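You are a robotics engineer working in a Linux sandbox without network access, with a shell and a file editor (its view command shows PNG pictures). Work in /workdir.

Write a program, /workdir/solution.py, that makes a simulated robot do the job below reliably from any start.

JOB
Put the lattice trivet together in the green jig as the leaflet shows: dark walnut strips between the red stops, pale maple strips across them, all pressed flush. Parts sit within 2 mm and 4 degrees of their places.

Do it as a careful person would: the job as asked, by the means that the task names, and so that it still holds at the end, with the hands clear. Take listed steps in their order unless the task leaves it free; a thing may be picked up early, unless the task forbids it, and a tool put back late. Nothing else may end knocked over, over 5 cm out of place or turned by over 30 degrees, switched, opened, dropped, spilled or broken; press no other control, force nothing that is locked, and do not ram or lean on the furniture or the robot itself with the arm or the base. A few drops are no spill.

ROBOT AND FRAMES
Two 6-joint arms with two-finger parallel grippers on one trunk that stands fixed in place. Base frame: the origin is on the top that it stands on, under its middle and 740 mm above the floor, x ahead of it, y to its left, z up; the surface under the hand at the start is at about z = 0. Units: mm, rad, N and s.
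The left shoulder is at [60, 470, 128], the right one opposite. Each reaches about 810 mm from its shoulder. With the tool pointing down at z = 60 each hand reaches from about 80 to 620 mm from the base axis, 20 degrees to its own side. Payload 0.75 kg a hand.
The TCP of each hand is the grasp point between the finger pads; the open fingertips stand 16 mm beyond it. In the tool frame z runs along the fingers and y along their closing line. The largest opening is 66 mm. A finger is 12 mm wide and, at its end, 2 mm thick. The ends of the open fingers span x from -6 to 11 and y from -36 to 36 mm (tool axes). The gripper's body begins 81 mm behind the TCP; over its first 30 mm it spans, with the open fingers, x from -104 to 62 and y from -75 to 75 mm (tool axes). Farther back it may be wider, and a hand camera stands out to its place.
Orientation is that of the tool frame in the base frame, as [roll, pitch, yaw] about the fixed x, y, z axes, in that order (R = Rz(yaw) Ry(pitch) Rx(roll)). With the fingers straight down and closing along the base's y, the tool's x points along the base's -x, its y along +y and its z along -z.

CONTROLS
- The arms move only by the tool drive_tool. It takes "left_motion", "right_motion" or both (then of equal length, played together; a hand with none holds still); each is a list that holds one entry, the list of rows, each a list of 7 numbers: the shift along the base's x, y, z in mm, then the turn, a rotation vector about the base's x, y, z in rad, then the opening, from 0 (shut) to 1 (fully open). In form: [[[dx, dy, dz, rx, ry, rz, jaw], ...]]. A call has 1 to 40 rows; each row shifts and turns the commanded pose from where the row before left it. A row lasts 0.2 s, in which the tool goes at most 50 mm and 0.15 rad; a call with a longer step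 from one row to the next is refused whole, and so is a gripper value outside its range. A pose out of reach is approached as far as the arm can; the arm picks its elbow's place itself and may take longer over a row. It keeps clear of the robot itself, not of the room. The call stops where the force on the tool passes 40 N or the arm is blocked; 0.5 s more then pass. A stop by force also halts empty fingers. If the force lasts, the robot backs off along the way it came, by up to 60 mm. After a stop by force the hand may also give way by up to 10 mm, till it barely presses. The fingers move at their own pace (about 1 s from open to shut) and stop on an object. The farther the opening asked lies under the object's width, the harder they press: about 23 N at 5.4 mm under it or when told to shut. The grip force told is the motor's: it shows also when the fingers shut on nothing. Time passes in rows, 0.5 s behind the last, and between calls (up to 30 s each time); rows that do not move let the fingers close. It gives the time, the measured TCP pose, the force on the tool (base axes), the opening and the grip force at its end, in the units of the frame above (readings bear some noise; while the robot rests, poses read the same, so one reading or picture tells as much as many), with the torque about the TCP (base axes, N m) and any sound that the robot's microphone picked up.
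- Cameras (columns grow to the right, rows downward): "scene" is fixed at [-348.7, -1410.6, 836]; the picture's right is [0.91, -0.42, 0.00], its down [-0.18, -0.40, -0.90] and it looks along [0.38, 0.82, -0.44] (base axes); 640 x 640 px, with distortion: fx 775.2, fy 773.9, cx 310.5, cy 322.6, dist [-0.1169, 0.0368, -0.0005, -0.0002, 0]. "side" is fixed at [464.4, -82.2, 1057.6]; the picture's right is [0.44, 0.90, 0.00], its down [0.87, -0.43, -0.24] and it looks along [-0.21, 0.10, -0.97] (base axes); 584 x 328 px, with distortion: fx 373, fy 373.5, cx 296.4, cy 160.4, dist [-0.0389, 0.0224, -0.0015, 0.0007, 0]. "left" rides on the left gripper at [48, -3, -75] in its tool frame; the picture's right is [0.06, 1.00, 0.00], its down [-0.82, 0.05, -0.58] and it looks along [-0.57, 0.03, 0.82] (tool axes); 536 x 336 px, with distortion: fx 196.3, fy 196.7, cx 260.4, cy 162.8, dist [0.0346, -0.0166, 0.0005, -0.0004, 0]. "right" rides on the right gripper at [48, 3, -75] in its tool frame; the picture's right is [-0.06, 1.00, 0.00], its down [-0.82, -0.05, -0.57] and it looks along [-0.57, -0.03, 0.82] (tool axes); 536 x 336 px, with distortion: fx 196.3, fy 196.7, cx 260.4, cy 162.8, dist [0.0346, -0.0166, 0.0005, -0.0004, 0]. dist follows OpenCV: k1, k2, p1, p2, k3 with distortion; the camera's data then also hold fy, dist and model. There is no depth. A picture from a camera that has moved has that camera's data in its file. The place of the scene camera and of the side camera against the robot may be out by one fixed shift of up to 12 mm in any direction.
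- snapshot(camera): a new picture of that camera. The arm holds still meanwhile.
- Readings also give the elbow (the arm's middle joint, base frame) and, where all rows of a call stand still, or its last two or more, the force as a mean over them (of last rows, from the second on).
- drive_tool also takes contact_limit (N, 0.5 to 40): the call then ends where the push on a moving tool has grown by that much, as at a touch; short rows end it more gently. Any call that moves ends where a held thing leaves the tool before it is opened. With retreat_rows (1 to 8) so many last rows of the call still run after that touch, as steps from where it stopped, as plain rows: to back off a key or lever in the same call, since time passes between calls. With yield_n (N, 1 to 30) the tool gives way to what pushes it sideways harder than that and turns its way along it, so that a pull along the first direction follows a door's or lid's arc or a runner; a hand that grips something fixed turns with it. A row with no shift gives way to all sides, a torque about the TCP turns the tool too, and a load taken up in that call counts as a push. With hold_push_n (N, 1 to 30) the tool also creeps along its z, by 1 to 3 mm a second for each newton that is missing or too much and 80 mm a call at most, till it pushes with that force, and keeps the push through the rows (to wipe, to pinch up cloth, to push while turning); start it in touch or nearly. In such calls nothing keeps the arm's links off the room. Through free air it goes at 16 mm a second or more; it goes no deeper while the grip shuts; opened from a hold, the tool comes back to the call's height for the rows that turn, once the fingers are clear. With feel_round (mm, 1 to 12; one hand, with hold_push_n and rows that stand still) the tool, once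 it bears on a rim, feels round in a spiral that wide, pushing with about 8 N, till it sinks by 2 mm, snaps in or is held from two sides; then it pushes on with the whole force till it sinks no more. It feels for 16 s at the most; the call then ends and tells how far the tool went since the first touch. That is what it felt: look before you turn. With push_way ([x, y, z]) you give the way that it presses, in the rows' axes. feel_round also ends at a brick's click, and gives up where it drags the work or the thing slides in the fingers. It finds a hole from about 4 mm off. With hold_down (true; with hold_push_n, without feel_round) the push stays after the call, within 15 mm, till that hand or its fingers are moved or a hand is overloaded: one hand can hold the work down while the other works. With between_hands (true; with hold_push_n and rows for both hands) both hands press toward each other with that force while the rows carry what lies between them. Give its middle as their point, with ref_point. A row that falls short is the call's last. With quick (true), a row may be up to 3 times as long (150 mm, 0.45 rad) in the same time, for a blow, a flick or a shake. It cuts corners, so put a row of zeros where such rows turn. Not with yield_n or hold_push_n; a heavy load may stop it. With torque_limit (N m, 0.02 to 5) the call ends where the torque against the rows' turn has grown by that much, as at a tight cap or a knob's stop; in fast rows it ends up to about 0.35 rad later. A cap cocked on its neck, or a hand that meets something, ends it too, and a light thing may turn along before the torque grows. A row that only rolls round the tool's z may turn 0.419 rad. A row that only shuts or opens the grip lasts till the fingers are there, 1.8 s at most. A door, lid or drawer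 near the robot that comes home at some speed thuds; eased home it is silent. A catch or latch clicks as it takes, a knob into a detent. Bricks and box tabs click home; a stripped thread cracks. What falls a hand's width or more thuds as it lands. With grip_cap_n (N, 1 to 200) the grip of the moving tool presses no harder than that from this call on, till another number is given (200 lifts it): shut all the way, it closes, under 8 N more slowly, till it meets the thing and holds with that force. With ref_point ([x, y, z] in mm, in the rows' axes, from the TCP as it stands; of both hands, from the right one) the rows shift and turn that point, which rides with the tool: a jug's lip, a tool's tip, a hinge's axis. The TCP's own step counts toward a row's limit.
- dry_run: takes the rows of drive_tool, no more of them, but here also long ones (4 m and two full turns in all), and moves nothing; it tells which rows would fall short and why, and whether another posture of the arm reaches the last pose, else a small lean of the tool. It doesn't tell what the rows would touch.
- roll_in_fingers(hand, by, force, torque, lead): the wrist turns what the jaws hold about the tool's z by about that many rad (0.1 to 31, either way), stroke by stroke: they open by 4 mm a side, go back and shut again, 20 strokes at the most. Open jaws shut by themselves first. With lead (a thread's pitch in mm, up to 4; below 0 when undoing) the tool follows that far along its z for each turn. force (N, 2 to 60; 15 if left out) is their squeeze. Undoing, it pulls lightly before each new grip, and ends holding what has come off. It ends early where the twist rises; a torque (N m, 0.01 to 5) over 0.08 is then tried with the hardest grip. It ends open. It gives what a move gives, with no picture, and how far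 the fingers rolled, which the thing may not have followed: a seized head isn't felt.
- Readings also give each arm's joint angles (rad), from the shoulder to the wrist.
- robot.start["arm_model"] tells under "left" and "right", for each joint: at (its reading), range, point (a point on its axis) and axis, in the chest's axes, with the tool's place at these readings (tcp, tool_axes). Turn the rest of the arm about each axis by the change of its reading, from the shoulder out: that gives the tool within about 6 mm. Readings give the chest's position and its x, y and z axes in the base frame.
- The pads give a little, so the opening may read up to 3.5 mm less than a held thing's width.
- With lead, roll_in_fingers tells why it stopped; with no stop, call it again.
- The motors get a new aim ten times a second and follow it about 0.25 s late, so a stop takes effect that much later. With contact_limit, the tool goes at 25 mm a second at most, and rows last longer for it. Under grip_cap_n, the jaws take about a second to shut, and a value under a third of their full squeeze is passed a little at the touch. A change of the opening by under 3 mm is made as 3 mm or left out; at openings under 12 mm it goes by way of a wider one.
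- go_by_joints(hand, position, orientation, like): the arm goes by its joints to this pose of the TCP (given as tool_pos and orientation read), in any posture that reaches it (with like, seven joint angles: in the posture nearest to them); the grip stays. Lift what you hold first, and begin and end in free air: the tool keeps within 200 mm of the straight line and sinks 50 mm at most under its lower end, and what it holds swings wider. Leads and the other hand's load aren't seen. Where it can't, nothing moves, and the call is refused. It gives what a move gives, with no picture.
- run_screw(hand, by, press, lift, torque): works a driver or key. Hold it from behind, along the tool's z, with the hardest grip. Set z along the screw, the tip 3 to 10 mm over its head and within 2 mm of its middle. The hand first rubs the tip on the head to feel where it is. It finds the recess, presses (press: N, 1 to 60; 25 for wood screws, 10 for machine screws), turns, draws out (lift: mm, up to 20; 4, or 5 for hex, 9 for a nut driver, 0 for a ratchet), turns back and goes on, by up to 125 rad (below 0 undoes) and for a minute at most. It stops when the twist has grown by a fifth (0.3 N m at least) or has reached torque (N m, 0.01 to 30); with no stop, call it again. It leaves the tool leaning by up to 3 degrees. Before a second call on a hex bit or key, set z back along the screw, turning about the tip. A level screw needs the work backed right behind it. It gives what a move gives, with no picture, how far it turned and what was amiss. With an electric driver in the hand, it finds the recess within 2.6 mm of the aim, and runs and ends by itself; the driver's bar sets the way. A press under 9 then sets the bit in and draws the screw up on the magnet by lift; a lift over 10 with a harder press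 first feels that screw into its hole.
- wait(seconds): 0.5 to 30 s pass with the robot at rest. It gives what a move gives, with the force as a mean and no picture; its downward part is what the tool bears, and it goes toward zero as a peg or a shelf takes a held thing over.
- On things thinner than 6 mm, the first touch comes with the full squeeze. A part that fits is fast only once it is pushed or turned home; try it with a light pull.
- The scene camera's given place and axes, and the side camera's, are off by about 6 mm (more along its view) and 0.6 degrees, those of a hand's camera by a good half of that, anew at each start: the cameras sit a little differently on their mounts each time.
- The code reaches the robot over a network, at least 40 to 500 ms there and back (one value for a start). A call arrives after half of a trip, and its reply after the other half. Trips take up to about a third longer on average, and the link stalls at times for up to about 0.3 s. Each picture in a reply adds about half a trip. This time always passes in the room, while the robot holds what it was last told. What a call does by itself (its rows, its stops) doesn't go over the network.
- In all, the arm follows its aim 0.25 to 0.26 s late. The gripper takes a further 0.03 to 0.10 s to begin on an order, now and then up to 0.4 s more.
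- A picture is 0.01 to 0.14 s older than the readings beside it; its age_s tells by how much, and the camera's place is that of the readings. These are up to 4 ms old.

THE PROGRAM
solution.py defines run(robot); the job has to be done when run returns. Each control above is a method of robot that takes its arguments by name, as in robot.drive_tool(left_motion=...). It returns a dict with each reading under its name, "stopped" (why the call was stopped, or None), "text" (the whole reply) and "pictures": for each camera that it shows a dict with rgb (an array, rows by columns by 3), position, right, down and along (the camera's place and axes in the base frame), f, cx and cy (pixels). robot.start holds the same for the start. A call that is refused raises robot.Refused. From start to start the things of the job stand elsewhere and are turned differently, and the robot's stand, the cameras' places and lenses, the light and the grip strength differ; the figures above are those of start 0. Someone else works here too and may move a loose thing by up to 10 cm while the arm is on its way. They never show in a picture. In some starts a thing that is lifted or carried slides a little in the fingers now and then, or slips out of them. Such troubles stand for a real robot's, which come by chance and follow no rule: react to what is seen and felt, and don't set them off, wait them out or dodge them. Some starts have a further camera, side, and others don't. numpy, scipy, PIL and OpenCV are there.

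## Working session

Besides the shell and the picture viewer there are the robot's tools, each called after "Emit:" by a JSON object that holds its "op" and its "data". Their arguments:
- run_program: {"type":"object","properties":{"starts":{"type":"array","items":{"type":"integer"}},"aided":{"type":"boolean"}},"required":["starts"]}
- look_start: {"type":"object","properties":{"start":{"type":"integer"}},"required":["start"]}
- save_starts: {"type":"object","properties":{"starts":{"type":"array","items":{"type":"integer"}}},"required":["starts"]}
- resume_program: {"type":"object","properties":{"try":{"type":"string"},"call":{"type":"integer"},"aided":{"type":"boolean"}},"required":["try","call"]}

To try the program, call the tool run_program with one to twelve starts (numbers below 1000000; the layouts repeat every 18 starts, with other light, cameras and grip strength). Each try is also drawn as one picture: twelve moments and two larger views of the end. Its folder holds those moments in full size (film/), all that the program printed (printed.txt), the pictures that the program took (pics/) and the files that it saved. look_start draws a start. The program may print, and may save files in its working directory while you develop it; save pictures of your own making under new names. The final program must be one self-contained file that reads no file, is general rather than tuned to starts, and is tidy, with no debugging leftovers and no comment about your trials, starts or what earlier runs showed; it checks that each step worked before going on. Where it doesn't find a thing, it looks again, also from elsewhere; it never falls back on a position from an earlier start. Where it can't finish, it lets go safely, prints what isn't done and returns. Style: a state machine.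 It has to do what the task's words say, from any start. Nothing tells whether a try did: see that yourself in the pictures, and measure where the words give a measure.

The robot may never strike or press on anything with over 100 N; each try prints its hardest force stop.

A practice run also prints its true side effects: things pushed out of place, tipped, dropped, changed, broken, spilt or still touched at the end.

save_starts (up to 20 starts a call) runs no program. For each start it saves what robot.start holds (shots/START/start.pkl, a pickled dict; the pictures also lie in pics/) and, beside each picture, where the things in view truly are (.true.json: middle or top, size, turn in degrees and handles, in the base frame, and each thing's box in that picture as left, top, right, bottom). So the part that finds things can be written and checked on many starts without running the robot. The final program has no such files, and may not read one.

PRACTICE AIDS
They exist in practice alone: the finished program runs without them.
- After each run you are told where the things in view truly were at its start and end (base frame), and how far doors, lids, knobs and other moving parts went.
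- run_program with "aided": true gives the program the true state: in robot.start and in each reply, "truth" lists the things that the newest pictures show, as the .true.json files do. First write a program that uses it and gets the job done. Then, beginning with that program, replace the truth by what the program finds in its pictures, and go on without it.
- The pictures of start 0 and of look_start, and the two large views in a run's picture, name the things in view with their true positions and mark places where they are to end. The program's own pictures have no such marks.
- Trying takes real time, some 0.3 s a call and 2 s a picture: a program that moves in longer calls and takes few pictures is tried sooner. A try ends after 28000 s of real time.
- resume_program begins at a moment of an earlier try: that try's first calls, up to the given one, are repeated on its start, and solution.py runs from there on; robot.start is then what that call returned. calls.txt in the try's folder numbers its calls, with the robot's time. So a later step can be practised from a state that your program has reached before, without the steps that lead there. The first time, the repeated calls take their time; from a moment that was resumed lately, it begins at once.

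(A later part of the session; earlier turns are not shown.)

```bash
cd /workdir; cat dev/p4.py
```

```text
# ---------------------------------------------------------------- the bench

WOOD_NAMES = {WALNUT: "walnut", MAPLE: "maple"}


@dataclass(frozen=True)
class Slot:
    """The place of one strip in the jig."""
    wood: int
    row: int

    @property
    def length(self):
        return LONG if abs(self.row) < 2 else SHORT

    @property
    def kind(self):
        return self.wood, self.length

    def strip(self, jig):
        offset = self.row * PITCH
        x, y, yaw = (offset, 0, np.pi / 2) if self.wood == WALNUT else (0, offset, 0)
        return Strip(self.wood, self.length, jig @ level(x, y, HEIGHT / 2, yaw), tracked=True)

    def __str__(self):
        return f"{'long' if self.length == LONG else 'short'} {WOOD_NAMES[self.wood]} strip in row {self.row:+d}"


# The leaflet's steps, in its order.
STEPS = [[Slot(wood, row) for row in rows] for wood in (WALNUT, MAPLE) for rows in ((0, -1, 1), (-2, 2))]
KIT = {step[0].kind: len(step) for step in STEPS}

# Points on one finger in the tool frame, y counted from its pad outward, and on the gripper's rail.
FINGER_POINTS = np.array([[-2, 0, 16.5], [8, 0, 16.5], [-2, 2, 16.5], [8, 2, 16.5], [-5, 1, 7], [-5, 5, 7], [10, 5, 7],
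                          [3, 10, -2], [3, 15, -13], [3, 24, -36]])
RAIL_POINTS = np.array(box_corners((-30, 0, 30), (-75, 75), (-81,)))


class Bench:
    """What is known of the jig and the strips, and the looks that tell it."""

    def __init__(self, arms):
        self.arms = arms
        self.jig = None
        self.sightings = []
        self.loose = []
        self.filled = []
        self.barred = []        # places where putting a strip down has failed

    def calibrate(self, arm, tool):
        """Adds a sighting of the tool in the jig's frame; refits all joint offsets and the jig's place."""
        for other, _, earlier in self.sightings:
            if other is arm and np.linalg.norm(gap(tool, earlier) * (1, 1, 1, 200, 200, 200)) < 60:
                return
        self.sightings.append((arm, arm.angles, tool))
        prior = np.diag(np.r_[np.tile([1, 1.5, 1.5, 3, 3, 3], 2) * DEG, 1e3, 1e3, 10] ** -2.0)
        weight = np.array([1.2, 1.2, 1.2, 0.25 * DEG, 0.25 * DEG, 0.25 * DEG]) ** -2
        for _ in range(4):
            information = prior.copy()
            pull = -prior @ np.concatenate([a.offsets for a in self.arms] + [np.zeros(3)])
            for seen_by, angles, seen in self.sightings:
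                pose, slopes = seen_by.forward(angles + seen_by.offsets)
                x, y, _ = pose[:3, 3] - self.jig[:3, 3]
                rows = np.zeros((6, 15))
                first = 6 * self.arms.index(seen_by)
                rows[:, first:first + 6] = slopes
                rows[[0, 1, 0, 1, 5], [12, 13, 14, 14, 14]] = -1, -1, y, -x, -1
                information += rows.T @ (rows * weight[:, None])
                pull += rows.T @ (weight * gap(self.jig @ seen, pose))
            change = np.linalg.solve(information, pull)
            for i, each in enumerate(self.arms):
                each.offsets = each.offsets + change[6 * i:6 * i + 6]
            self.jig = moved(self.jig, np.r_[change[12:14], 0, 0, 0, change[14]])

    def sight_jig(self, arm, picture):
        """Searches a whole picture for the jig and calibrates by it; tells whether it was there."""
        if arm.mount is None:
            arm.mount = find_mount(picture, arm.read_mount, arm.width)
            if arm.mount is None:
                return False
            picture.hide_fingers(arm.mount, arm.width)
        seen = find_jig(picture, arm.pose @ arm.mount)
        if seen is not None:
            seen = seen if seen[0, 0] > 0 else seen @ HALF_TURN
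            if self.jig is None:
                self.jig = level(*seen[:2, 3], PLATE_TOP, heading(seen))
            self.calibrate(arm, inverse(seen) @ arm.pose)
        return seen is not None

    def fixed(self):
        return [Body(JIG, self.jig)] + [slot.strip(self.jig) for slot in self.filled]

    def look(self, arm, held=None):
        """Takes a picture and, where it shows enough of the jig, corrects the arm's pose by it.

        A held strip is given at its pose in the tool frame.  Returns the picture and the camera's pose.
        """
        picture = arm.picture()
        arm.error = np.zeros(6)
        bodies, tool = self.fixed(), arm.pose
        blockers = self.loose + ([held.at(tool @ held.pose)] if held else [])
        camera = fit(picture, tool @ arm.mount, spread(tool, 2.5, 0.7), bodies, (7, 5, 3, 2.5), blockers)
        if bodies[0].support > 0.7 and bodies[0].shown > 45:
            arm.error = gap(camera @ inverse(arm.mount), tool)
        DEBUG.look(self, arm, picture, camera, bodies, blockers)  #DBG
        return picture, arm.pose @ arm.mount

    def measure(self, picture, camera, slot):
        """The strip in a slot as a picture shows it, or None if it isn't to be seen there."""
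        wanted = slot.strip(self.jig)
        others = [body for body in self.fixed() if not np.allclose(body.pose, wanted.pose) or body.shape is JIG]
        for shift, turn in (((0.3, 0.8, 2), (1, 1.5, 0.5)), ((4, 3, 3), (3, 2, 2))):
            strip = track(picture, camera, wanted.at(wanted.pose, spread(wanted.pose, shift, turn)), others)
            strip.likeness = likeness(picture, camera, strip, others)
            DEBUG.show(picture, camera, [strip], f"slot{slot.wood}{slot.row:+d}")  #DBG
            if strip.support > 0.72 and strip.shown > 25 and strip.likeness > 0.3:
                return strip
        return None

    def find_again(self, arm, strip, doubt, fallen):
        """Fits a strip to a new picture, near where it was seen; a fallen one, if need be, on any side."""
        picture, camera = self.look(arm)
        others = self.fixed() + self.loose
        pose = strip.pose if fallen else level(*strip.pose[:2, 3], HEIGHT / 2, heading(strip.pose))
        cov = spread(strip.bed(), (doubt, doubt, 4 if fallen else 2.5), (5, 3, 2) if fallen else (0.5, 0.8, 2))
        fitted = refit(picture, camera, strip.at(pose, cov), others)
        if fallen and not (fitted.is_borne_out() and fitted.support > 0.88):
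            rival = examine(picture, camera, strip, others)
            fitted = rival if rival.merit() > fitted.merit() + 0.15 else fitted
        DEBUG.show(picture, camera, [fitted], "grip")  #DBG
        return fitted

    def open_slots(self):
        """The empty slots of the first step that isn't finished."""
        empty = ([slot for slot in step if slot not in self.filled] for step in STEPS)
        return next((slots for slots in empty if slots), [])

    def lacks(self, kind, sure=True):
        """Whether not every strip of a kind is accounted for; with sure, by a fit that leaves no doubt."""
        loose = [strip for strip in self.loose if strip.is_sure() or not sure]
        return sum(each.kind == kind for each in loose + self.filled) < KIT[kind]

    def is_on_jig(self, strip):
        return abs(apply(inverse(self.jig), strip.line())[:, :2]).max(1).min() < PLATE_HALF

    def is_contradicted(self, picture, camera, strip):
        """Whether a picture shows that a loose strip doesn't lie as it is thought to."""
        others = [body for body in self.fixed() + self.loose if body is not strip]
        _, shown = picture.plan_view(camera, strip.line()[None])
        if shown.mean() < 0.7:
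            return False
        fitted = refit(picture, camera, strip.at(strip.pose, spread(strip.bed(), 5, (2, 1.5, 2))), others)
        plain = shown.all() and np.linalg.norm(gap(strip.pose, camera)[:3]) < 450
        return fitted.shown > 60 and (fitted.support < (0.72 if plain else 0.45) or plain and fitted.likeness < 0.3)

    def is_mistaken(self, strip):
        """Whether a find is a part of the leaflet, or seems to have fallen where no strip is ever carried."""
        (x, y, _), (eye_x, eye_y, _) = apply(inverse(self.jig), [strip.pose[:3, 3], strip.seen_from[:3, 3]])
        on_leaflet = x > PLATE_HALF and abs(np.interp(PLATE_HALF, (eye_x, x), (eye_y, y))) < 230
        return on_leaflet or strip.is_fallen() and np.hypot(x, y) > 530

    def spot(self, picture, camera, fallen):
        """Brings the list of loose strips up to date by a picture; looks for fallen ones too, if asked."""
        strips = [strip for strip in self.loose if not self.is_contradicted(picture, camera, strip)]
        before = list(strips)  #DBG
        self.loose, rivals = list(filter(Strip.is_sure, strips)), [strip for strip in strips if not strip.is_sure()]
        for slot in self.open_slots() if fallen else ():
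            strip = self.measure(picture, camera, slot) if self.lacks(slot.kind) else None
            if strip and not coincides(camera, strip, self.loose):
                strip.seen_from = camera
                (self.loose if strip.is_sure() else rivals).append(strip)
        for wood, kinds in itertools.groupby(filter(self.lacks, KIT), key=lambda kind: kind[0]):
            lengths = [length for _, length in kinds]
            rivals += find_strips(picture, camera, wood, lengths, self.fixed() + self.loose, fallen)
        for strip in sorted(rivals, key=Strip.merit, reverse=True):
            wanted = strip.is_sure() or self.lacks(strip.kind, sure=False)
            known = coincides(strip.seen_from, strip, self.fixed() + self.loose)
            if wanted and not known and not self.is_mistaken(strip):
                self.loose.append(strip)
        DEBUG.show(picture, camera, [s for s in self.loose if s not in before], "spot")  #DBG

    def clashes(self, tool, opening, strip):
        """How many points of the gripper come down on something other than this strip."""
        fingers = [(FINGER_POINTS + (0, width / 2, 0)) * (1, side, 1)
                   for side in (-1, 1) for width in (WIDTH + 2, opening)]
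        points, above = apply(tool, np.concatenate([*fingers, RAIL_POINTS])), tool[:3, 3] + (0, 0, 1e5)
        others = [body for body in self.fixed() + self.loose if body is not strip]
        return (sum(crosses_boxes(above, points, body, 1.0, False).sum() for body in others)
                + (apply(tool, RAIL_POINTS)[:, 2] < 7).sum())
```

```bash
cd /workdir; sed -n 1,380p dev/p5.py
```

```text
# ---------------------------------------------------------------- planning

CARRY_HEIGHT, LANE = 69.0, PLATE_HALF + 12
GRIP_OPENING, GRIP_DEPTH = 28.0, 3.0
# A fallen strip is set on its edge at this roll and pushed over: opening, way sideways and way up, stage by stage.
TIPPING = 53 * DEG
TIPPING_STROKE = ((0, 6, -4), (21, 15, -4), (27, 25, 2))
# How far behind a strip's middle the fingers may take it.  The first place keeps both ends in the
# camera's view and lies between two crossing strips; the others do for a move on the bench.
GRIP_PLACES = {LONG: (63, 21, 95, -21), SHORT: (21, 52, -21)}
LEAN_COSTS = {0.0: 0, 10 * DEG: 1, 20 * DEG: 2.5, -12 * DEG: 2}
GRIPPER_CORNERS = np.array(box_corners((-104, 70), (-75, 75), (-81,)))
# Places round the jig, as x, y and heading in degrees: where a strip may be put down,
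# and, for either side, where the camera looks for strips, first and then further.
PARKING = [*itertools.product(range(-240, -40, 40), range(-300, 301, 60), [90]),
           *itertools.product((-120, -60, 0), (*range(-365, -160, 40), *range(165, 370, 40)), [0])]
FIRST_VIEWS = [(-50, 240, 0), (-50, 300, -90), (-50, 420, 0)]
FURTHER_VIEWS = [(-110, 240, 0), (-110, 180, -45), (-50, 300, -45), (70, 480, -45), (-50, 60, -90),
                 (-50, 180, -90), (10, 360, 45), (-170, 0, -90), (0, 20, 0)]


@dataclass
class Move:
    """One arm takes a strip's bed from start to goal, by a way of poses at carrying height.

    hold is the tool's pose on that bed, roll the quarter turns by which the strip lies rolled on it.
    """
    cost: float
    arm: Arm
    strip: Strip
    start: np.ndarray
    hold: np.ndarray
    roll: int
    goal: np.ndarray = None
    slot: Slot = None
    way: list = None


def view_pose(point, yaw, height, lean, back=48.0):
    """A pose of the tool whose camera has a point on the bench in view between the fingers."""
    return fingers_at(level(*point[:2], height, yaw) @ frame((-back, 0, 0)), lean)


def views_of(strip, height, lean):
    """Poses of the tool that show a strip: from its two ends and from its two sides."""
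    point, yaw = strip.pose[:3, 3], heading(strip.pose)
    return [view_pose(point, yaw + quarter * QUARTER, height + 30 * (quarter % 2), lean, -20 if quarter % 2 else 48)
            for quarter in range(4)]


def meets_backdrop(jig, tool):
    """Whether the gripper's body comes near the leaflet, which leans back behind the jig, or the wall beyond."""
    x, y, z = apply(inverse(jig) @ tool, GRIPPER_CORNERS).T
    return bool((x > PLATE_HALF + np.where(abs(y) < 250, 12 + 0.35 * z, 135)).any())


def rim_gaps(jig, tool):
    """How far outside the plate's rim the two fingertips stand when they are opened for a grip."""
    tips = apply(inverse(jig) @ tool, [TIP + (0, side * GRIP_OPENING / 2, 0) for side in (-1, 1)])
    return abs(tips[:, :2]).max(1) - PLATE_HALF


def effort(arm, tool, jig):
    """How awkward a pose of the tool is for an arm; infinite where it won't do."""
    stretch, twist = arm.stretch(raised(tool, max(0, 85 - tool[2, 3]))), abs(arm.twist(tool)) / DEG
    out = np.linalg.norm(tool[:2, 3] - arm.shoulder[:2])
    if stretch > REACH or twist > 160 or out < 130 or meets_backdrop(jig, tool):
        return np.inf
    return max(0, stretch - 530) / 12 + max(0, twist - 90) / 25 + max(0, 220 - out) / 20


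def grips(bench, strip, spare):
    """The ways to take hold of a strip, as moves without a goal; with spare, also at the other places."""
    found = []
    places = GRIP_PLACES[strip.length][:None if spare else 1]
    for start, place, lean in itertools.product((strip.bed(), strip.bed() @ HALF_TURN), places, LEAN_COSTS):
        roll = 0 if strip.is_askew() else strip.at(strip.facing(start[:3, 0])).roll
        hold = fingers_at(frame((-place, 0, -1 if roll else -GRIP_DEPTH - strip.is_askew())), lean)
        cost = LEAN_COSTS[lean] + 3 * (place != places[0]) + 3 * bench.clashes(start @ hold, GRIP_OPENING, strip)
        for arm in bench.arms:
            found.append(Move(cost + effort(arm, start @ hold, bench.jig), arm, strip, start, hold, roll))
    return [move for move in found if move.cost < np.inf]


def taken_to(bench, moves, place, slot=None):
    """The moves with a place as their goal, either way round.  A fallen strip is tipped toward upright."""
    found = []
    for move, goal in itertools.product(moves, (place, place @ HALF_TURN)):
        goal = rolled(raised(goal, 2.3 * bool(move.roll)), -np.sign(move.roll) * TIPPING)
        cost = move.cost + 1.5 * effort(move.arm, goal @ move.hold, bench.jig)
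        if cost < np.inf:
            found.append(replace(move, cost=cost, goal=goal, slot=slot))
    return found


def moves_into(bench, strip, slots):
    """The moves that take a strip straight into one of the slots."""
    moves = grips(bench, strip, False) if strip.is_upright() else []
    return [move for slot in slots if slot.kind == strip.kind
            for move in taken_to(bench, moves, slot.strip(bench.jig).pose, slot)]


def is_free_place(bench, parked, strip):
    """Whether a strip may be parked there: clear of the jig, the robot and the other strips."""
    line = parked.line()
    return (abs(apply(inverse(bench.jig), line)[:, :2]).max(1).min() > PLATE_HALF + 30 and line[:, 0].min() > 30
            and parked.distance(np.zeros(3)) > 100 and all(parked.distance(arm.shoulder) > 140 for arm in bench.arms)
            and all(other is strip or other.distance(line).min() > 35 for other in bench.loose)
            and all(parked.distance(place) > 30 for place in bench.barred))


def moves_aside(bench, strip, moves, slots):
    """The moves with a free place on the bench as their goal, rated also by the way on from there."""
    found = []
    for x, y, yaw in PARKING:
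        parked = strip.at(bench.jig @ level(x, y, HEIGHT / 2 - PLATE_TOP, yaw * DEG))
        if is_free_place(bench, parked, strip):
            onward = min((move.cost for move in moves_into(bench, parked, slots)), default=50)
            extra = 7 + onward + np.linalg.norm(gap(parked.pose, strip.pose)[:2]) / 150
            found += [replace(move, cost=move.cost + extra) for move in taken_to(bench, moves, parked.pose)]
    return found


def tipping_stages(goal, hold):
    """The tool's poses after it has set a strip on its edge: the stroke, then back and upright."""
    stroke = [frame(np.r_[way * goal[:2, 2] / np.sin(TIPPING), up]) @ goal @ hold for _, way, up in TIPPING_STROKE]
    return [*stroke, drawn_back(stroke[-1], 35), level(*goal[:2, 3], 70, heading(goal)) @ hold]


def has_room(bench, move):
    """Whether the leaning hand stays over the work area and clear of other things while it tips a strip over."""
    tools = [move.goal @ move.hold, raised(tipping_stages(move.goal, move.hold)[2], -2)] if move.roll else []
    return not any(bench.clashes(tool, GRIP_OPENING, move.strip) or meets_backdrop(bench.jig, tool)
                   or abs(apply(inverse(bench.jig) @ tool, RAIL_POINTS)[:, 1]).max() > 410 for tool in tools)


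def aloft(bed):
    return level(*bed[:2, 3], CARRY_HEIGHT, heading(bed))


def routed(bench, move):
    """The move with each of its ways: straight, and by the lane on either side of the jig.

    A strip that slides in the fingers hangs down at its far end.  That does no harm while it passes along
    the walnut strips, so it should turn and go across them in a lane, and there keep back from the leaflet.
    """
    jig, half = bench.jig, move.strip.length / 2
    ends = [inverse(jig) @ aloft(end) for end in (move.start, move.goal)]
    turns = abs(wrap(heading(move.start) - heading(move.goal))) > 20 * DEG
    for side in (0, -1, 1):
        halves = []
        for end in ends:
            out = side * max(0, LANE + half * max(turns, abs(end[1, 0])) - side * end[1, 3])
            back = max(0, end[0, 3] + half - PLATE_HALF + 8) * (turns or end is ends[0] and abs(end[0, 0]) > 0.5)
            shifts = dict.fromkeys([(0, 0, 0), (0, out, 0), (-back, out, 0)])
            halves.append([jig @ frame(shift) @ end for shift in shifts])
        way = halves[0] + halves[1][::-1]
        yield replace(move, way=way, cost=move.cost + way_cost(bench, move, way) + (bool(move.slot) and not side))


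def way_cost(bench, move, way):
    """Rates a way by its length, by the arm's effort and by how far the strip sweeps across the lattice."""
    tools = [bed @ move.hold for bed in way]
    passed = [tool for leg in itertools.pairwise(tools) for tool in move.arm.line(*leg, 30, inverse(move.hold))]
    beds = [way[0]] + [tool @ inverse(move.hold) for tool in passed]
    lines = np.array([move.strip.at(bed).line() for bed in beds])
    x, y, _ = np.moveaxis(apply(inverse(bench.jig), lines), -1, 0)
    if ((x > np.maximum(PLATE_HALF + 30, x[0].max() + 5)) & (abs(y) < 230)).any():
        return np.inf
    over = np.zeros(x.shape, bool)
    for slot in bench.filled:
        over |= slot.strip(bench.jig).distance(lines) < WIDTH
    sweep = (abs(np.diff(x, axis=0)) * (over[1:] | over[:-1])).max(1).sum()
    length = np.linalg.norm(np.diff(lines.mean(1), axis=0), axis=1).sum()
    return length / 200 + sweep / 12 + max(effort(move.arm, tool, bench.jig) for tool in passed) / 3


# ---------------------------------------------------------------- the job

MOST_SETBACKS = 16


def is_seated(strip, goal, slack):
    """Whether a strip has gone so far into its slot that pressing will do the rest; slack widens the slot."""
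    along, across, up = strip.miss(goal).T
    # A maple strip that is half way down is held and guided by its notches.
    # Where its near end seems to lie too deep, its far end seems too high as well.
    leeway, proud = (1.6, (2.2, 5)) if strip.wood == WALNUT else (4, (5, 3.6 + abs(up[0])))
    return (up < proud).all() and abs(across).max() < 1.6 + slack and abs(along).max() < leeway + slack


def press_points(strip):
    """The points on a strip's top where it is pressed: toward its near end and toward its far end."""
    place = GRIP_PLACES[strip.length][0]
    return apply(strip.pose, [(x, 0, HEIGHT / 2) for x in (-place, place)])


class State(Enum):
    CALIBRATE = auto()
    SURVEY = auto()
    PLAN = auto()
    GRIP = auto()
    SHOVE = auto()
    CARRY = auto()
    SET_ASIDE = auto()
    SEAT = auto()
    PRESS = auto()
    CHECK = auto()
    RECOVER = auto()
    GIVE_UP = auto()
    FINISH = auto()
    END = auto()


class Job:
    """The state machine.  Each state is a method that returns the next state."""

    def __init__(self, robot):
        self.robot = robot
        self.arms = [Arm(robot, "left"), Arm(robot, "right")]
        self.bench = Bench(self.arms)
        self.active = None      # the arm that is not at its rest
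        self.move = None        # the move in hand
        self.held = None        # the strip in the fingers, in the tool frame
        self.lost = []          # strips to be looked for, where they were last
        self.slot = None        # the slot to be pressed, and the points at which
        self.presses = []
        self.unchecked = []     # filled slots that have to be looked at
        self.pressed = []       # slots pressed since their strip was last laid in
        self.failed_grips = []
        self.setbacks = []      # for each one, how many slots were filled then

    def run(self):
        state = State.CALIBRATE
        while state is not State.END:
            DEBUG.state(self, state)  #DBG
            try:
                state = getattr(self, state.name.lower())()
            except (Stopped, self.robot.Refused, np.linalg.LinAlgError) as trouble:
                state = self.setback(f"{state.name}: {trouble}", State.RECOVER)

    def setback(self, text, state):
        """Reports a trouble and goes on with a state, unless the job no longer gets on."""
        print(text)
        self.setbacks.append(len(self.bench.filled))
        return state if self.setbacks.count(self.setbacks[-1]) <= MOST_SETBACKS else State.GIVE_UP

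    def doubt_lattice(self):
        """Marks the top layer for a check.  Maple strips that lie right hold the walnut ones right."""
        filled = self.bench.filled
        self.unchecked = [slot for slot in filled if slot.wood == MAPLE] or list(filled)

    # -------- moving an empty hand

    def rest_pose(self, arm):
        return fingers_at(level(*(arm.shoulder[:2] + (220, -20 * arm.side)), 170, 0))

    def use(self, arm):
        """Makes room for an arm: the other one goes to its rest."""
        other = self.active
        if other not in (None, arm) and not self.travel(other, self.rest_pose(other)):
            other.go(raised(other.pose, 80))
            other.jump(self.rest_pose(other))
        self.active = arm

    def travel(self, arm, goal):
        """Takes an empty hand to a pose above everything on the bench; tells whether there was a way."""
        self.use(arm)
        start = arm.pose
        stages = [arm.within_reach(raised(pose, 85 - pose[2, 3])) for pose in (start, goal) if pose[2, 3] < 80]
        if start[2, 3] < 60:
            stages.insert(0, raised(start, 65 - start[2, 3]))
        route = arm.route([*stages, goal], 42)
        if not arm.can_follow(route):
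            return False
        arm.follow(arm.path(route))
        return True

    def visit(self, tools, opening, exact=False):
        """Takes a hand to one pose after another, the handiest first; yields the arm and the pose.

        Unless exact, a pose may be shifted into an arm's reach.
        """
        options = []
        for (index, tool), arm in itertools.product(enumerate(tools), self.arms):
            pose = tool if exact else arm.within_reach(tool)
            cost = effort(arm, pose, self.bench.jig) + np.linalg.norm(gap(pose, tool)) / 15
            if cost < 12:
                options.append((cost, index, arm, pose))
        while options:
            options.sort(key=lambda option: option[0] + 4 * (option[2] is not self.active)
                         + 2 * np.linalg.norm(gap(option[3], option[2].pose)[3:]))
            _, index, arm, pose = options.pop(0)
            arm.opening = opening
            if self.travel(arm, pose):
                options = [option for option in options if option[1] != index]
                yield arm, pose

    def looks(self, tools):
        """Yields the picture and the camera's pose from one pose of the tool after another."""
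        for arm, _ in self.visit(tools, FULL_OPENING):
            yield self.bench.look(arm)

    # -------- handling a strip

    def is_holding(self):
        """Whether the fingers stand as they do on the strip, be it held askew."""
        return (HEIGHT if self.move.roll % 2 else WIDTH) - 3.6 < self.move.arm.width < np.hypot(WIDTH, HEIGHT) + 1.5

    def choose(self, moves):
        """Takes up the cheapest move that the robot can make; tells whether there was one."""
        def cost(move):
            return move.cost + (move.arm is not self.active)

        roomy = itertools.islice((move for move in sorted(moves, key=cost) if has_room(self.bench, move)), 40)
        moves = [each for move in roomy for each in routed(self.bench, move) if each.cost < np.inf]
        for move in sorted(moves, key=cost):
            self.use(move.arm)
            tools = [bed @ move.hold for bed in (move.way[0], move.start, *move.way, move.goal)]
            tools += tipping_stages(move.goal, move.hold) if move.roll else []
            if move.arm.can_follow(move.arm.route(tools, 60, inverse(move.hold))):
                self.move = move
                DEBUG.note("move", move.arm.hand, move.cost, str(move.slot), move.start[:3, 3], heading(move.start) / DEG, move.goal[:3, 3], heading(move.goal) / DEG, move.hold[:3, 3], "roll", move.roll, "way", [apply(inverse(self.bench.jig), w[:3, 3])[:2].round().tolist() for w in move.way])  #DBG
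                return True
        return False

    def put_aside(self, reason):
        """Plans to put the held strip down on the bench, to be gripped anew."""
        arm = self.move.arm
        strip = self.held.at(arm.pose @ self.held.pose)
        holding = Move(0, arm, strip, strip.bed(), inverse(self.held.pose), self.move.roll)
        self.doubt_lattice()
        if not self.choose(moves_aside(self.bench, strip, [holding], self.bench.open_slots())):
            self.move = replace(self.move, slot=None, way=[aloft(self.move.goal)])
        return self.setback(reason, State.CARRY)

    def watch(self, *doubts):
        """Looks at the held strip and the jig; returns the strip where it is now, or None.

        Each doubt is a shift and a turn by which it may have moved in the fingers.
        """
        arm, bench = self.move.arm, self.bench
        picture, camera = bench.look(arm, self.held)
        pose = arm.pose @ self.held.pose
        for shift, turn in doubts:
            expected = self.held.at(pose, spread(pose, shift, turn, apply(arm.pose, TIP)))
            strip = track(picture, camera, expected, bench.fixed() + bench.loose)
            DEBUG.show(picture, camera, [strip], "held", pose)  #DBG
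            DEBUG.note("inhand", gap(inverse(arm.pose) @ strip.pose, self.held.pose) * [1, 1, 1, 57, 57, 57])  #DBG
            if strip.support > 0.65:
                self.held = strip.at(inverse(arm.pose) @ strip.pose)
                return strip
        return None

    def is_ready_to_seat(self):
        """Looks how the strip lies in the fingers; tells whether it can go into its slot like that."""
        move, bench = self.move, self.bench
        if move.arm.width > WIDTH + 1.5 or not self.watch(((3, 0.6, 1.5), (0.7, 2.5, 0.6)), ((8, 1, 5), (2, 7, 1.5))):
            return False
        tool = raised(move.goal, 3) @ inverse(self.held.pose)
        turned = np.linalg.norm(gap(self.held.pose, inverse(move.hold))[3:])
        return (turned < 12 * DEG and move.arm.stretch(tool) < REACH
                and not bench.clashes(tool, GRIP_OPENING, None) and not meets_backdrop(bench.jig, tool))

    def bring(self, pose, speed=8.0, free=True):
        """Takes the held strip to a pose."""
        self.move.arm.go(pose @ inverse(self.held.pose), speed=speed, free=free)

    def felt_miss(self, goal):
        """Where the held strip's ends lie from those of a goal pose, by the arm's readings."""
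        return self.held.at(self.move.arm.pose @ self.held.pose).miss(goal)

    def line_up(self, pose):
        """Approaches a pose of the held strip again and again, till it is met closely."""
        for _ in range(6):
            self.move.arm.approach(pose @ inverse(self.held.pose))
            DEBUG.note("hover", self.felt_miss(pose).ravel())  #DBG
            if (abs(self.felt_miss(pose)) < (0.9, 0.7, 2)).all():
```

```bash
cd /workdir; sed -n 380,720p dev/p5.py
```

```text
            if (abs(self.felt_miss(pose)) < (0.9, 0.7, 2)).all():
                break

    def land(self, aim, walnut):
        """Lowers the held strip and pushes it down; harder once a maple strip's notches have taken."""
        arm = self.move.arm
        for height in (0,) if walnut else (14, 5):
            self.bring(raised(aim, height), speed=6, free=False)
            DEBUG.note("level", height, self.felt_miss(aim).ravel(), "F", arm.force)  #DBG
            if self.felt_miss(aim)[0, 2] > height + 4:
                break
        arm.push(4, 8, 8)
        DEBUG.note("pushed", self.felt_miss(aim).ravel(), "F", arm.force)  #DBG
        if not walnut and self.felt_miss(aim)[0, 2] < 6:
            for force in (12, 18):
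                arm.push(force / 2, force, force)
                DEBUG.note("pushed", self.felt_miss(aim).ravel(), "F", arm.force)  #DBG

    def slide_home(self, tool, way):
        """Moves the open fingers sideways from a pose and back, so that one pushes the strip against its blocks."""
        arm, play = self.move.arm, (GRIP_OPENING - WIDTH) / 2
        # At the height of the strip's middle the fingertips are well above the blocks.
        now, tool = (raised(pose, PLATE_TOP + HEIGHT / 2 - apply(pose, TIP)[2]) for pose in (arm.pose, tool))
        DEBUG.note("tipz", apply(arm.pose, TIP)[2], "width", arm.width)  #DBG
        arm.go(now, speed=4, free=False)
        for beyond in (5, 9, 13):
            arm.go(frame((play + beyond) * way) @ tool, speed=4, free=False)
            DEBUG.note("slid", beyond, gap(arm.pose, tool)[:3], "F", arm.force)  #DBG
            if gap(arm.pose, tool)[:3] @ way > play or arm.load > 20:
                break
        arm.go(tool, speed=4, free=False)

    def let_go(self, inward=np.zeros(3)):
        """Opens the fingers and lifts them.  Given a way, they first slide the strip that way into its place."""
        arm, held = self.move.arm, self.held
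        arm.push(0, 0)
        arm.set_opening(GRIP_OPENING)
        self.held = None
        if inward.any():
            self.slide_home(self.move.goal @ inverse(held.pose), inward)
        arm.go(raised(arm.pose, 30), speed=12)

    def press_at(self, point, force):
        """Presses down on a point of the lattice; returns the height at which the fingertips came to rest."""
        bench = self.bench
        poses = [fingers_at(level(*point, heading(bench.jig) + quarter * QUARTER), lean)
                 for quarter in range(4) for lean in LEAN_COSTS]
        poses = [raised(pose, 35) for pose in poses if not meets_backdrop(bench.jig, pose)]
        for arm, above in self.visit(poses, 0, exact=True):
            bench.look(arm)
            for _ in range(3):
                arm.approach(raised(above, -27))
                DEBUG.note("over", gap(arm.pose, raised(above, -27))[:3])  #DBG
                if np.linalg.norm(gap(arm.pose, above)[:2]) < 2:
                    break
            arm.go(raised(above, -36), speed=5, free=False)
            for share in (0.6, 1):
                arm.push(share * force / 2, share * force, share * force)
                DEBUG.note("pressed", gap(arm.pose, raised(above, -35))[:3], "F", arm.force)  #DBG
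            height = apply(arm.pose, TIP)[2]
            arm.push(0, 0)
            arm.go(raised(arm.pose, 25), speed=10)
            return height
        return 0

    def reopen(self, slot, strip):
        """Counts a slot as empty again, and its strip as loose or, if it is not given, as lost."""
        self.unchecked = [other for other in self.unchecked if other != slot]
        self.bench.filled.remove(slot)
        if strip:
            self.bench.loose.append(strip.at(strip.pose))
        else:
            self.lost.append(slot.strip(self.bench.jig))
        return self.setback(f"The {slot} is not in its place.", State.PLAN)

    # -------- states

    def calibrate(self):
        """Finds each camera's mount and the jig, and from views of the jig the joints' offsets."""
        bench = self.bench
        for arm in self.arms if not self.setbacks else ():
            bench.sight_jig(arm, Picture(self.robot.start["pictures"][arm.hand]))
            arm.jump(self.rest_pose(arm))
        for arm, y in itertools.product(self.arms, (0, 120, -120)):
            if bench.jig is None and self.travel(arm, arm.within_reach(view_pose((300, y), 0, 220, -15 * DEG))):
                bench.sight_jig(arm, arm.picture())
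        if bench.jig is None:
            return self.setback("The jig is not to be seen.", State.CALIBRATE)
        for arm in self.arms:
            middle, seen = bench.jig[:3, 3] + (-20, 20 * arm.side, 0), 0
            for yaw, height, lean in ((45, 150, -10), (90, 90, 0), (0, 70, 0), (50, 70, 10)):
                pose = view_pose(middle, -arm.side * yaw * DEG, height + 10 * len(self.setbacks), lean * DEG)
                seen += self.travel(arm, arm.within_reach(pose)) and bench.sight_jig(arm, arm.picture())
                DEBUG.note("calib", arm.hand, seen, arm.offsets / DEG, bench.jig[:3, 3], heading(bench.jig) / DEG)  #DBG
            if seen < 2:
                return self.setback(f"The {arm.hand} camera does not see the jig.", State.CALIBRATE)
        return State.SURVEY

    def survey(self):
        """Looks round till every strip is accounted for, beginning where one was lost."""
        bench, shift = self.bench, (0, 25, -25)[len(self.setbacks) % 3]     # after a setback, from other places
        rounds = [views_of(strip, 130 + shift, -10 * DEG) for strip in self.lost]
        for views in (FIRST_VIEWS, FURTHER_VIEWS):
            rounds.append([view_pose(apply(bench.jig, (x, y * side + shift, 0)), side * yaw * DEG, 230, -15 * DEG)
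                           for x, y, yaw in views for side in (-1, 1)])
        for picture, camera in itertools.chain.from_iterable(map(self.looks, rounds)):
            bench.spot(picture, camera, fallen=bool(self.setbacks))
            if not any(map(bench.lacks, KIT)):
                break
        self.lost = []
        return State.PLAN

    def plan(self):
        """Chooses what comes next: a search, a strip that has strayed onto the jig, a check, or the next strip."""
        if self.lost:
            return State.CHECK if self.unchecked else State.SURVEY
        bench, slots = self.bench, self.bench.open_slots()
        strips = [strip for strip in bench.loose if bench.is_on_jig(strip) or strip.is_raised()]
        strips = [strip for strip in strips if strip.pose[2, 3] > max(other.pose[2, 3] for other in strips) - 7]
        for strip, slot in itertools.product(strips, slots):
            miss = abs(strip.miss(slot.strip(bench.jig).pose))
            lies_over = strip.kind == slot.kind and strip.is_upright() and (miss < (2.5, 2, 9)).all()
            if lies_over and self.pressed.count(slot) < 2:
                bench.loose.remove(strip)
                self.slot, self.presses = slot, press_points(strip)
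                return State.PRESS
        if not strips and self.unchecked:
            return State.CHECK
        if not strips and not slots:
            return State.FINISH
        strips = strips or [strip for strip in bench.loose if strip.kind == slots[0].kind]
        moves = [move for strip in strips for move in moves_into(bench, strip, slots)]
        if min((move.cost for move in moves), default=np.inf) > 7 or self.failed_grips:
            moves += [move for strip in strips for move in moves_aside(bench, strip, grips(bench, strip, True), slots)]
        for move, tool in itertools.product(moves, self.failed_grips):
            move.cost += 6 * (np.linalg.norm(gap(move.start @ move.hold, tool) * (1, 1, 1, 30, 30, 30)) < 15)
        if self.choose(moves):
            return State.GRIP
        bench.loose = []
        return self.setback("No strip for the next slot is in sight and in reach.", State.SURVEY)

    def grip(self):
        """Looks at the strip from above and from close by, and takes it if it still lies as it did."""
        move, bench = self.move, self.bench
        arm, strip = move.arm, move.strip.at(move.strip.facing(move.start[:3, 0]))
        self.failed_grips.append(move.start @ move.hold)
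        arm.opening = FULL_OPENING
        if not self.travel(arm, arm.within_reach(drawn_back(move.start @ move.hold, 80, 20))):
            return self.setback("There is no way to the strip.", State.PLAN)
        bench.loose.remove(move.strip)
        self.lost, fallen = [strip], strip.is_fallen()
        insist = len(self.failed_grips) > 3     # a fallen strip that keeps fitting badly is taken as it comes
        for look, doubt in enumerate((5, 2.5, 2, 2)):
            fitted = bench.find_again(arm, strip, doubt, fallen)
            if fallen:
                found = fitted.is_borne_out() or fitted.support > 0.6 and (insist or fitted.likeness > 0.9)
            else:
                found = fitted.is_borne_out() and (look or any(fitted.ends))
            if not found:
                return self.setback("The strip no longer lies as it did.", State.SURVEY)
            if not (insist or move.strip.is_askew()) and (fitted.is_askew() or (fitted.roll - move.roll) % 4):
                bench.loose.append(fitted)
                self.lost = []
                return self.setback("The strip lies on another side than it seemed to.", State.PLAN)
            strip = fitted if fallen else strip.at(fitted.bed())
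            tool = strip.bed() @ move.hold
            off = gap(tool, arm.pose)
            DEBUG.note("grip", fitted.pose[:3, 3], off * [1, 1, 1, 57, 57, 57])  #DBG
            if (abs(off[:3] @ tool[:3, :3]) < (4, 3.5, 35)).all():
                break
            arm.opening = GRIP_OPENING
            arm.go(drawn_back(tool, 24), speed=20)
        if apply(tool, TIP)[2] < PLATE_TOP - 1 and rim_gaps(bench.jig, tool).min() < 2 + 2 * len(self.failed_grips):
            self.move = replace(move, start=strip.bed())
            return State.SHOVE
        for _ in range(2):
            arm.go(tool, speed=8)
            if abs(gap(tool, arm.pose)[2]) < 2:
                break
        arm.set_opening(0)
        DEBUG.note("width", arm.width, gap(tool, arm.pose) * [1, 1, 1, 57, 57, 57])  #DBG
        if not self.is_holding():
            self.let_go()
            return self.setback("The fingers did not close on the strip as they should.", State.SURVEY)
        self.held = strip.at(inverse(raised(move.hold, arm.pose[2, 3] - tool[2, 3])))
        self.lost, self.failed_grips = [], []
        if bench.is_on_jig(strip):
            self.doubt_lattice()
        return State.CARRY

    def shove(self):
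        """Frees a strip that lies close beside the plate: a finger slides off the rim and pushes it away."""
        arm, tool = self.move.arm, self.move.start @ self.move.hold
        way = 1 if rim_gaps(self.bench.jig, tool).argmax() else -1
        tool = raised(tool, PLATE_TOP - 2.5 - apply(tool, TIP)[2])
        arm.go(tool, tool @ frame((0, 28 * way, 0)), speed=5, free=False)
        arm.go(raised(arm.pose, 30), speed=12)
        self.failed_grips = []
        return self.setback("A strip has been pushed clear of the plate.", State.SURVEY)

    def carry(self):
        """Lifts the strip and takes it, low, to above its goal; looks at it before the last leg to a slot."""
        move, held = self.move, self.held.pose
        arm = move.arm
        arm.go(aloft(arm.pose @ held) @ inverse(held), speed=15, about=held)
        if move.way[1:-1]:
            arm.go(*(bed @ inverse(held) for bed in move.way[1:-1]), speed=28, about=held)
        if self.is_holding():
            if move.slot and not self.is_ready_to_seat():
                return self.put_aside("The strip has shifted in the fingers.")
            arm.go(move.way[-1] @ inverse(self.held.pose), speed=28, about=self.held.pose)
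        if not self.is_holding():
            return self.setback("The strip has left the fingers.", State.RECOVER)
        return State.SEAT if move.slot else State.SET_ASIDE

    def set_aside(self):
        """Puts the strip down on the bench.  A fallen one is set on its edge and pushed over."""
        arm, goal, strip = self.move.arm, self.move.goal, self.held
        arm.go(raised(goal, 14) @ inverse(strip.pose), speed=20, about=strip.pose)
        self.bring(raised(goal, -1), speed=5, free=False)
        arm.push(2, 4)
        if not self.move.roll:
            # One that was held askew may fall to either side.
            (self.bench.loose if arm.width < WIDTH + 1.5 else self.lost).append(strip.at(goal))
            self.let_go()
            return State.PLAN
        *stroke, back, upright = tipping_stages(arm.pose @ strip.pose, inverse(strip.pose))
        self.held, self.lost = None, [strip.at(goal)]
        for tool, (opening, _, _) in zip(stroke, TIPPING_STROKE):
            arm.opening = opening
            arm.follow(arm.path([tool] * 3), free=False)
            DEBUG.note("tip", gap(arm.pose, tool)[:3], "F", arm.force)  #DBG
        arm.go(back, upright, speed=15)
        return self.setback("A fallen strip has been tipped over.", State.SURVEY)

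    def seat(self):
        """Lines the strip up over its slot by sight, lowers it, and looks whether it has gone in."""
        move, bench = self.move, self.bench
        arm, goal, slot = move.arm, move.goal, move.slot
        walnut = slot.wood == WALNUT
        # A walnut strip is aimed at the chamfer of the near stop, down which the fingers can push it.
        # An outer row has blocks on its inner side only: it is set down beside them, and a finger slides it home.
        back, inward = -goal[:3, 0] * walnut, -bench.jig[:3, 0] * int(slot.row / 2) * walnut
        hover, aim = (10 if walnut else 24), frame(0.5 * back - 0.6 * inward) @ goal
        for slack in (0, 0.3, 0.7, 1.1):
            # A little aside from the slot, no edge of the jig lies close behind the strip's end.
            self.bring(raised(goal, hover + 5) @ frame((6, 0, 0)), speed=15)
            if not self.is_ready_to_seat():
                return self.put_aside("The strip has shifted in the fingers.")
            self.line_up(raised(aim, hover))
            self.land(aim, walnut)
            seen = self.watch(((0.2, 0.1, 0.3), (0.1, 1.5, 0.1)))
            if seen is not None: DEBUG.note("down", slot.wood, seen.miss(goal).ravel(), "F", arm.force)  #DBG
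            if seen and is_seated(seen, aim, slack):
                self.lost = [seen]      # till the fingers are clear of it
                self.let_go(inward)
                self.lost = []
                # The fingers have pushed the near end down; a maple strip's far end always needs a press.
                proud = seen.miss(goal)[:, 2] > (2.2, 1.2 if walnut else -np.inf)
                self.slot, self.presses, self.pressed = slot, press_points(seen.at(goal))[proud], []
                return State.PRESS
            arm.go(raised(arm.pose, hover - self.felt_miss(goal)[:, 2].min()), speed=10)
        return self.put_aside(f"The {slot} does not go in.")

    def press(self):
        """Presses the strip flush with the shut fingertips."""
        bench, slot = self.bench, self.slot
        bench.filled.append(slot)
        self.pressed.append(slot)
        self.unchecked = [slot, *self.unchecked]
        if slot.length == SHORT and not any(other.length == SHORT for other in bench.open_slots()):
            self.doubt_lattice()
        force = 8 if slot.wood == WALNUT else 14 + 6 * self.pressed.count(slot)
        heights = [self.press_at(point, force) for point in self.presses]
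        if max(heights, default=0) > PLATE_TOP + HEIGHT + 4.5:
            return self.reopen(slot, None)
        return State.CHECK

    def check(self):
        """Looks at a filled slot till one view shows its strip in place; else the strip counts as loose."""
        bench, slot = self.bench, self.unchecked[0]
        astray = []
        for picture, camera in self.looks(views_of(slot.strip(bench.jig), 75, 0)):
            for each in set(self.unchecked):
                strip = bench.measure(picture, camera, each)
                DEBUG.note("check", str(each), strip and strip.miss(each.strip(bench.jig).pose).ravel())  #DBG
                if strip and (abs(strip.miss(each.strip(bench.jig).pose)) < (1.5, 1.4, 2.4)).all():
                    self.unchecked = [other for other in self.unchecked if other != each]
                elif strip and each == slot:
                    astray.append(strip)
            if slot not in self.unchecked:
                return State.PLAN
        return self.reopen(slot, max(astray, key=lambda strip: strip.shown * strip.support ** 4, default=None))

    def recover(self):
        """After a stop or a loss: lifts the hand, then puts its strip aside or goes to look for it."""
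        arm = self.active
        if not self.bench.sightings or arm is None:
            return State.CALIBRATE
        DEBUG.note("RECOVER", arm.hand, arm.width, arm.pose[:3, 3], arm.force)  #DBG
        if self.held and not self.is_holding():
            self.held, self.lost = None, [self.held.at(arm.pose @ self.held.pose)]
        if not self.held:
            with suppress(Stopped):
                arm.set_opening(GRIP_OPENING)
        arm.lift_off(max(20, 95 - arm.pose[2, 3]))
        if self.held:
            self.bench.barred.append(self.move.goal[:3, 3])
            return self.put_aside("The strip is put aside.")
        self.doubt_lattice()
        return State.PLAN

    def give_up(self):
        """Puts down what is held and tells what is left undone."""
        with suppress(Stopped, self.robot.Refused):
            if self.held and self.is_holding():
                self.put_aside("Giving up.")
                self.carry()
                self.set_aside()
        for slot in itertools.chain(*STEPS):
            if slot not in self.bench.filled or slot in self.unchecked:
                print(f"Not done: the {slot}.")
        return self.withdraw()

    def finish(self):
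        print("All ten strips lie flush in their places.")
        return self.withdraw()

    def withdraw(self):
        with suppress(Stopped, self.robot.Refused):
            if self.active:
                self.active.set_opening(GRIP_OPENING)
                self.use(self.arms[self.active is self.arms[0]])
        return State.END


def run(robot):
    Job(robot).run()
```

```bash
cd /workdir; cat dev/t61.py; nproc; cat dev/ed.py
```

```text
# old vs new spot() on dumped pictures
import sys,importlib.util,pickle,glob,time,numpy as np,cv2,multiprocessing as mp
def mod(path,name):
    s=importlib.util.spec_from_file_location(name,path); m=importlib.util.module_from_spec(s); sys.modules[name]=m; s.loader.exec_module(m); return m
open('/workdir/tmp/new.py','w').write(''.join(l for i in range(1,6) for l in open(f'/workdir/dev/p{i}.py') if '#DBG' not in l))
M=[mod('/workdir/dev/v38/solution.py','old'),mod('/workdir/tmp/new.py','new')]
def two(f):
    d=pickle.load(open(f,'rb')); n=int(f.split('/d')[-1][:3]); out=[]
    if not d['truth']: return None
    jig=d['bodies'][0][2]
    off=np.array([jig[0,3]-min((271,321,371),key=lambda v:abs(v-jig[0,3])),jig[1,3]-min((-170,-120,-70,-20,30),key=lambda v:abs(v-jig[1,3])),0])
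    for m in M:
        p=m.Picture(next(iter(d['data'].values()))); p.free=np.unpackbits(d['free'])[:p.free.size].reshape(p.free.shape)
        b=m.Bench([]); b.jig=jig
        b.filled=[s for st in m.STEPS for s in st if any(t[0]==s.wood and np.allclose(t[2],s.strip(jig).pose) for t in d['bodies'][1:])]
        b.loose=[m.Strip(*t) for t in d['blockers']]; before=list(b.loose); t0=time.time()
        b.spot(p,d['camera'],n>22)
        good=bad=0
        for s in b.loose:
            if s in before: continue
            ok=any(m.WOOD_NAMES[s.wood] in t['name'] and t['size'][0]==s.length and np.linalg.norm((np.array(t['centre'])+off-s.pose[:3,3])[:2])<16 for t in d['truth'])
            good+=ok; bad+=not ok
        out.append((good,bad,time.time()-t0))
    return f,n,out
if __name__=='__main__':
    cv2.setNumThreads(1)
    fs=sorted(glob.glob('/workdir/runs/02[4-8]*/d*spot.pkl')+glob.glob('/workdir/runs/03*/d*spot.pkl'))
    fs=fs[int(sys.argv[1])::int(sys.argv[2])]
    with mp.Pool(2) as p: R=[r for r in p.map(two,fs,2) if r]
    for name,sel in (('first',[r for r in R if r[1]<=22]),('later',[r for r in R if r[1]>22])):
        print(name,len(sel),np.sum([r[2] for r in sel],0).round().tolist())
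    for f,n,o in R:
        if o[1][0]<o[0][0] or o[1][1]>o[0][1]: print(f[14:],[x[:2] for x in o])
2
def edit(p,pairs):
    p='/workdir/dev/'+p; s=open(p).read()
    for a,b in pairs:
        assert s.count(a)==1,(s.count(a),a)
        s=s.replace(a,b)
    open(p,'w').write(s)
def between(p,start,end,new):
    p='/workdir/dev/'+p; s=open(p).read()
    assert s.count(start)==1,(s.count(start),start)
    i=s.index(start); j=s.index(end,i+1) if end else len(s)
    open(p,'w').write(s[:i]+new+s[j:])
```

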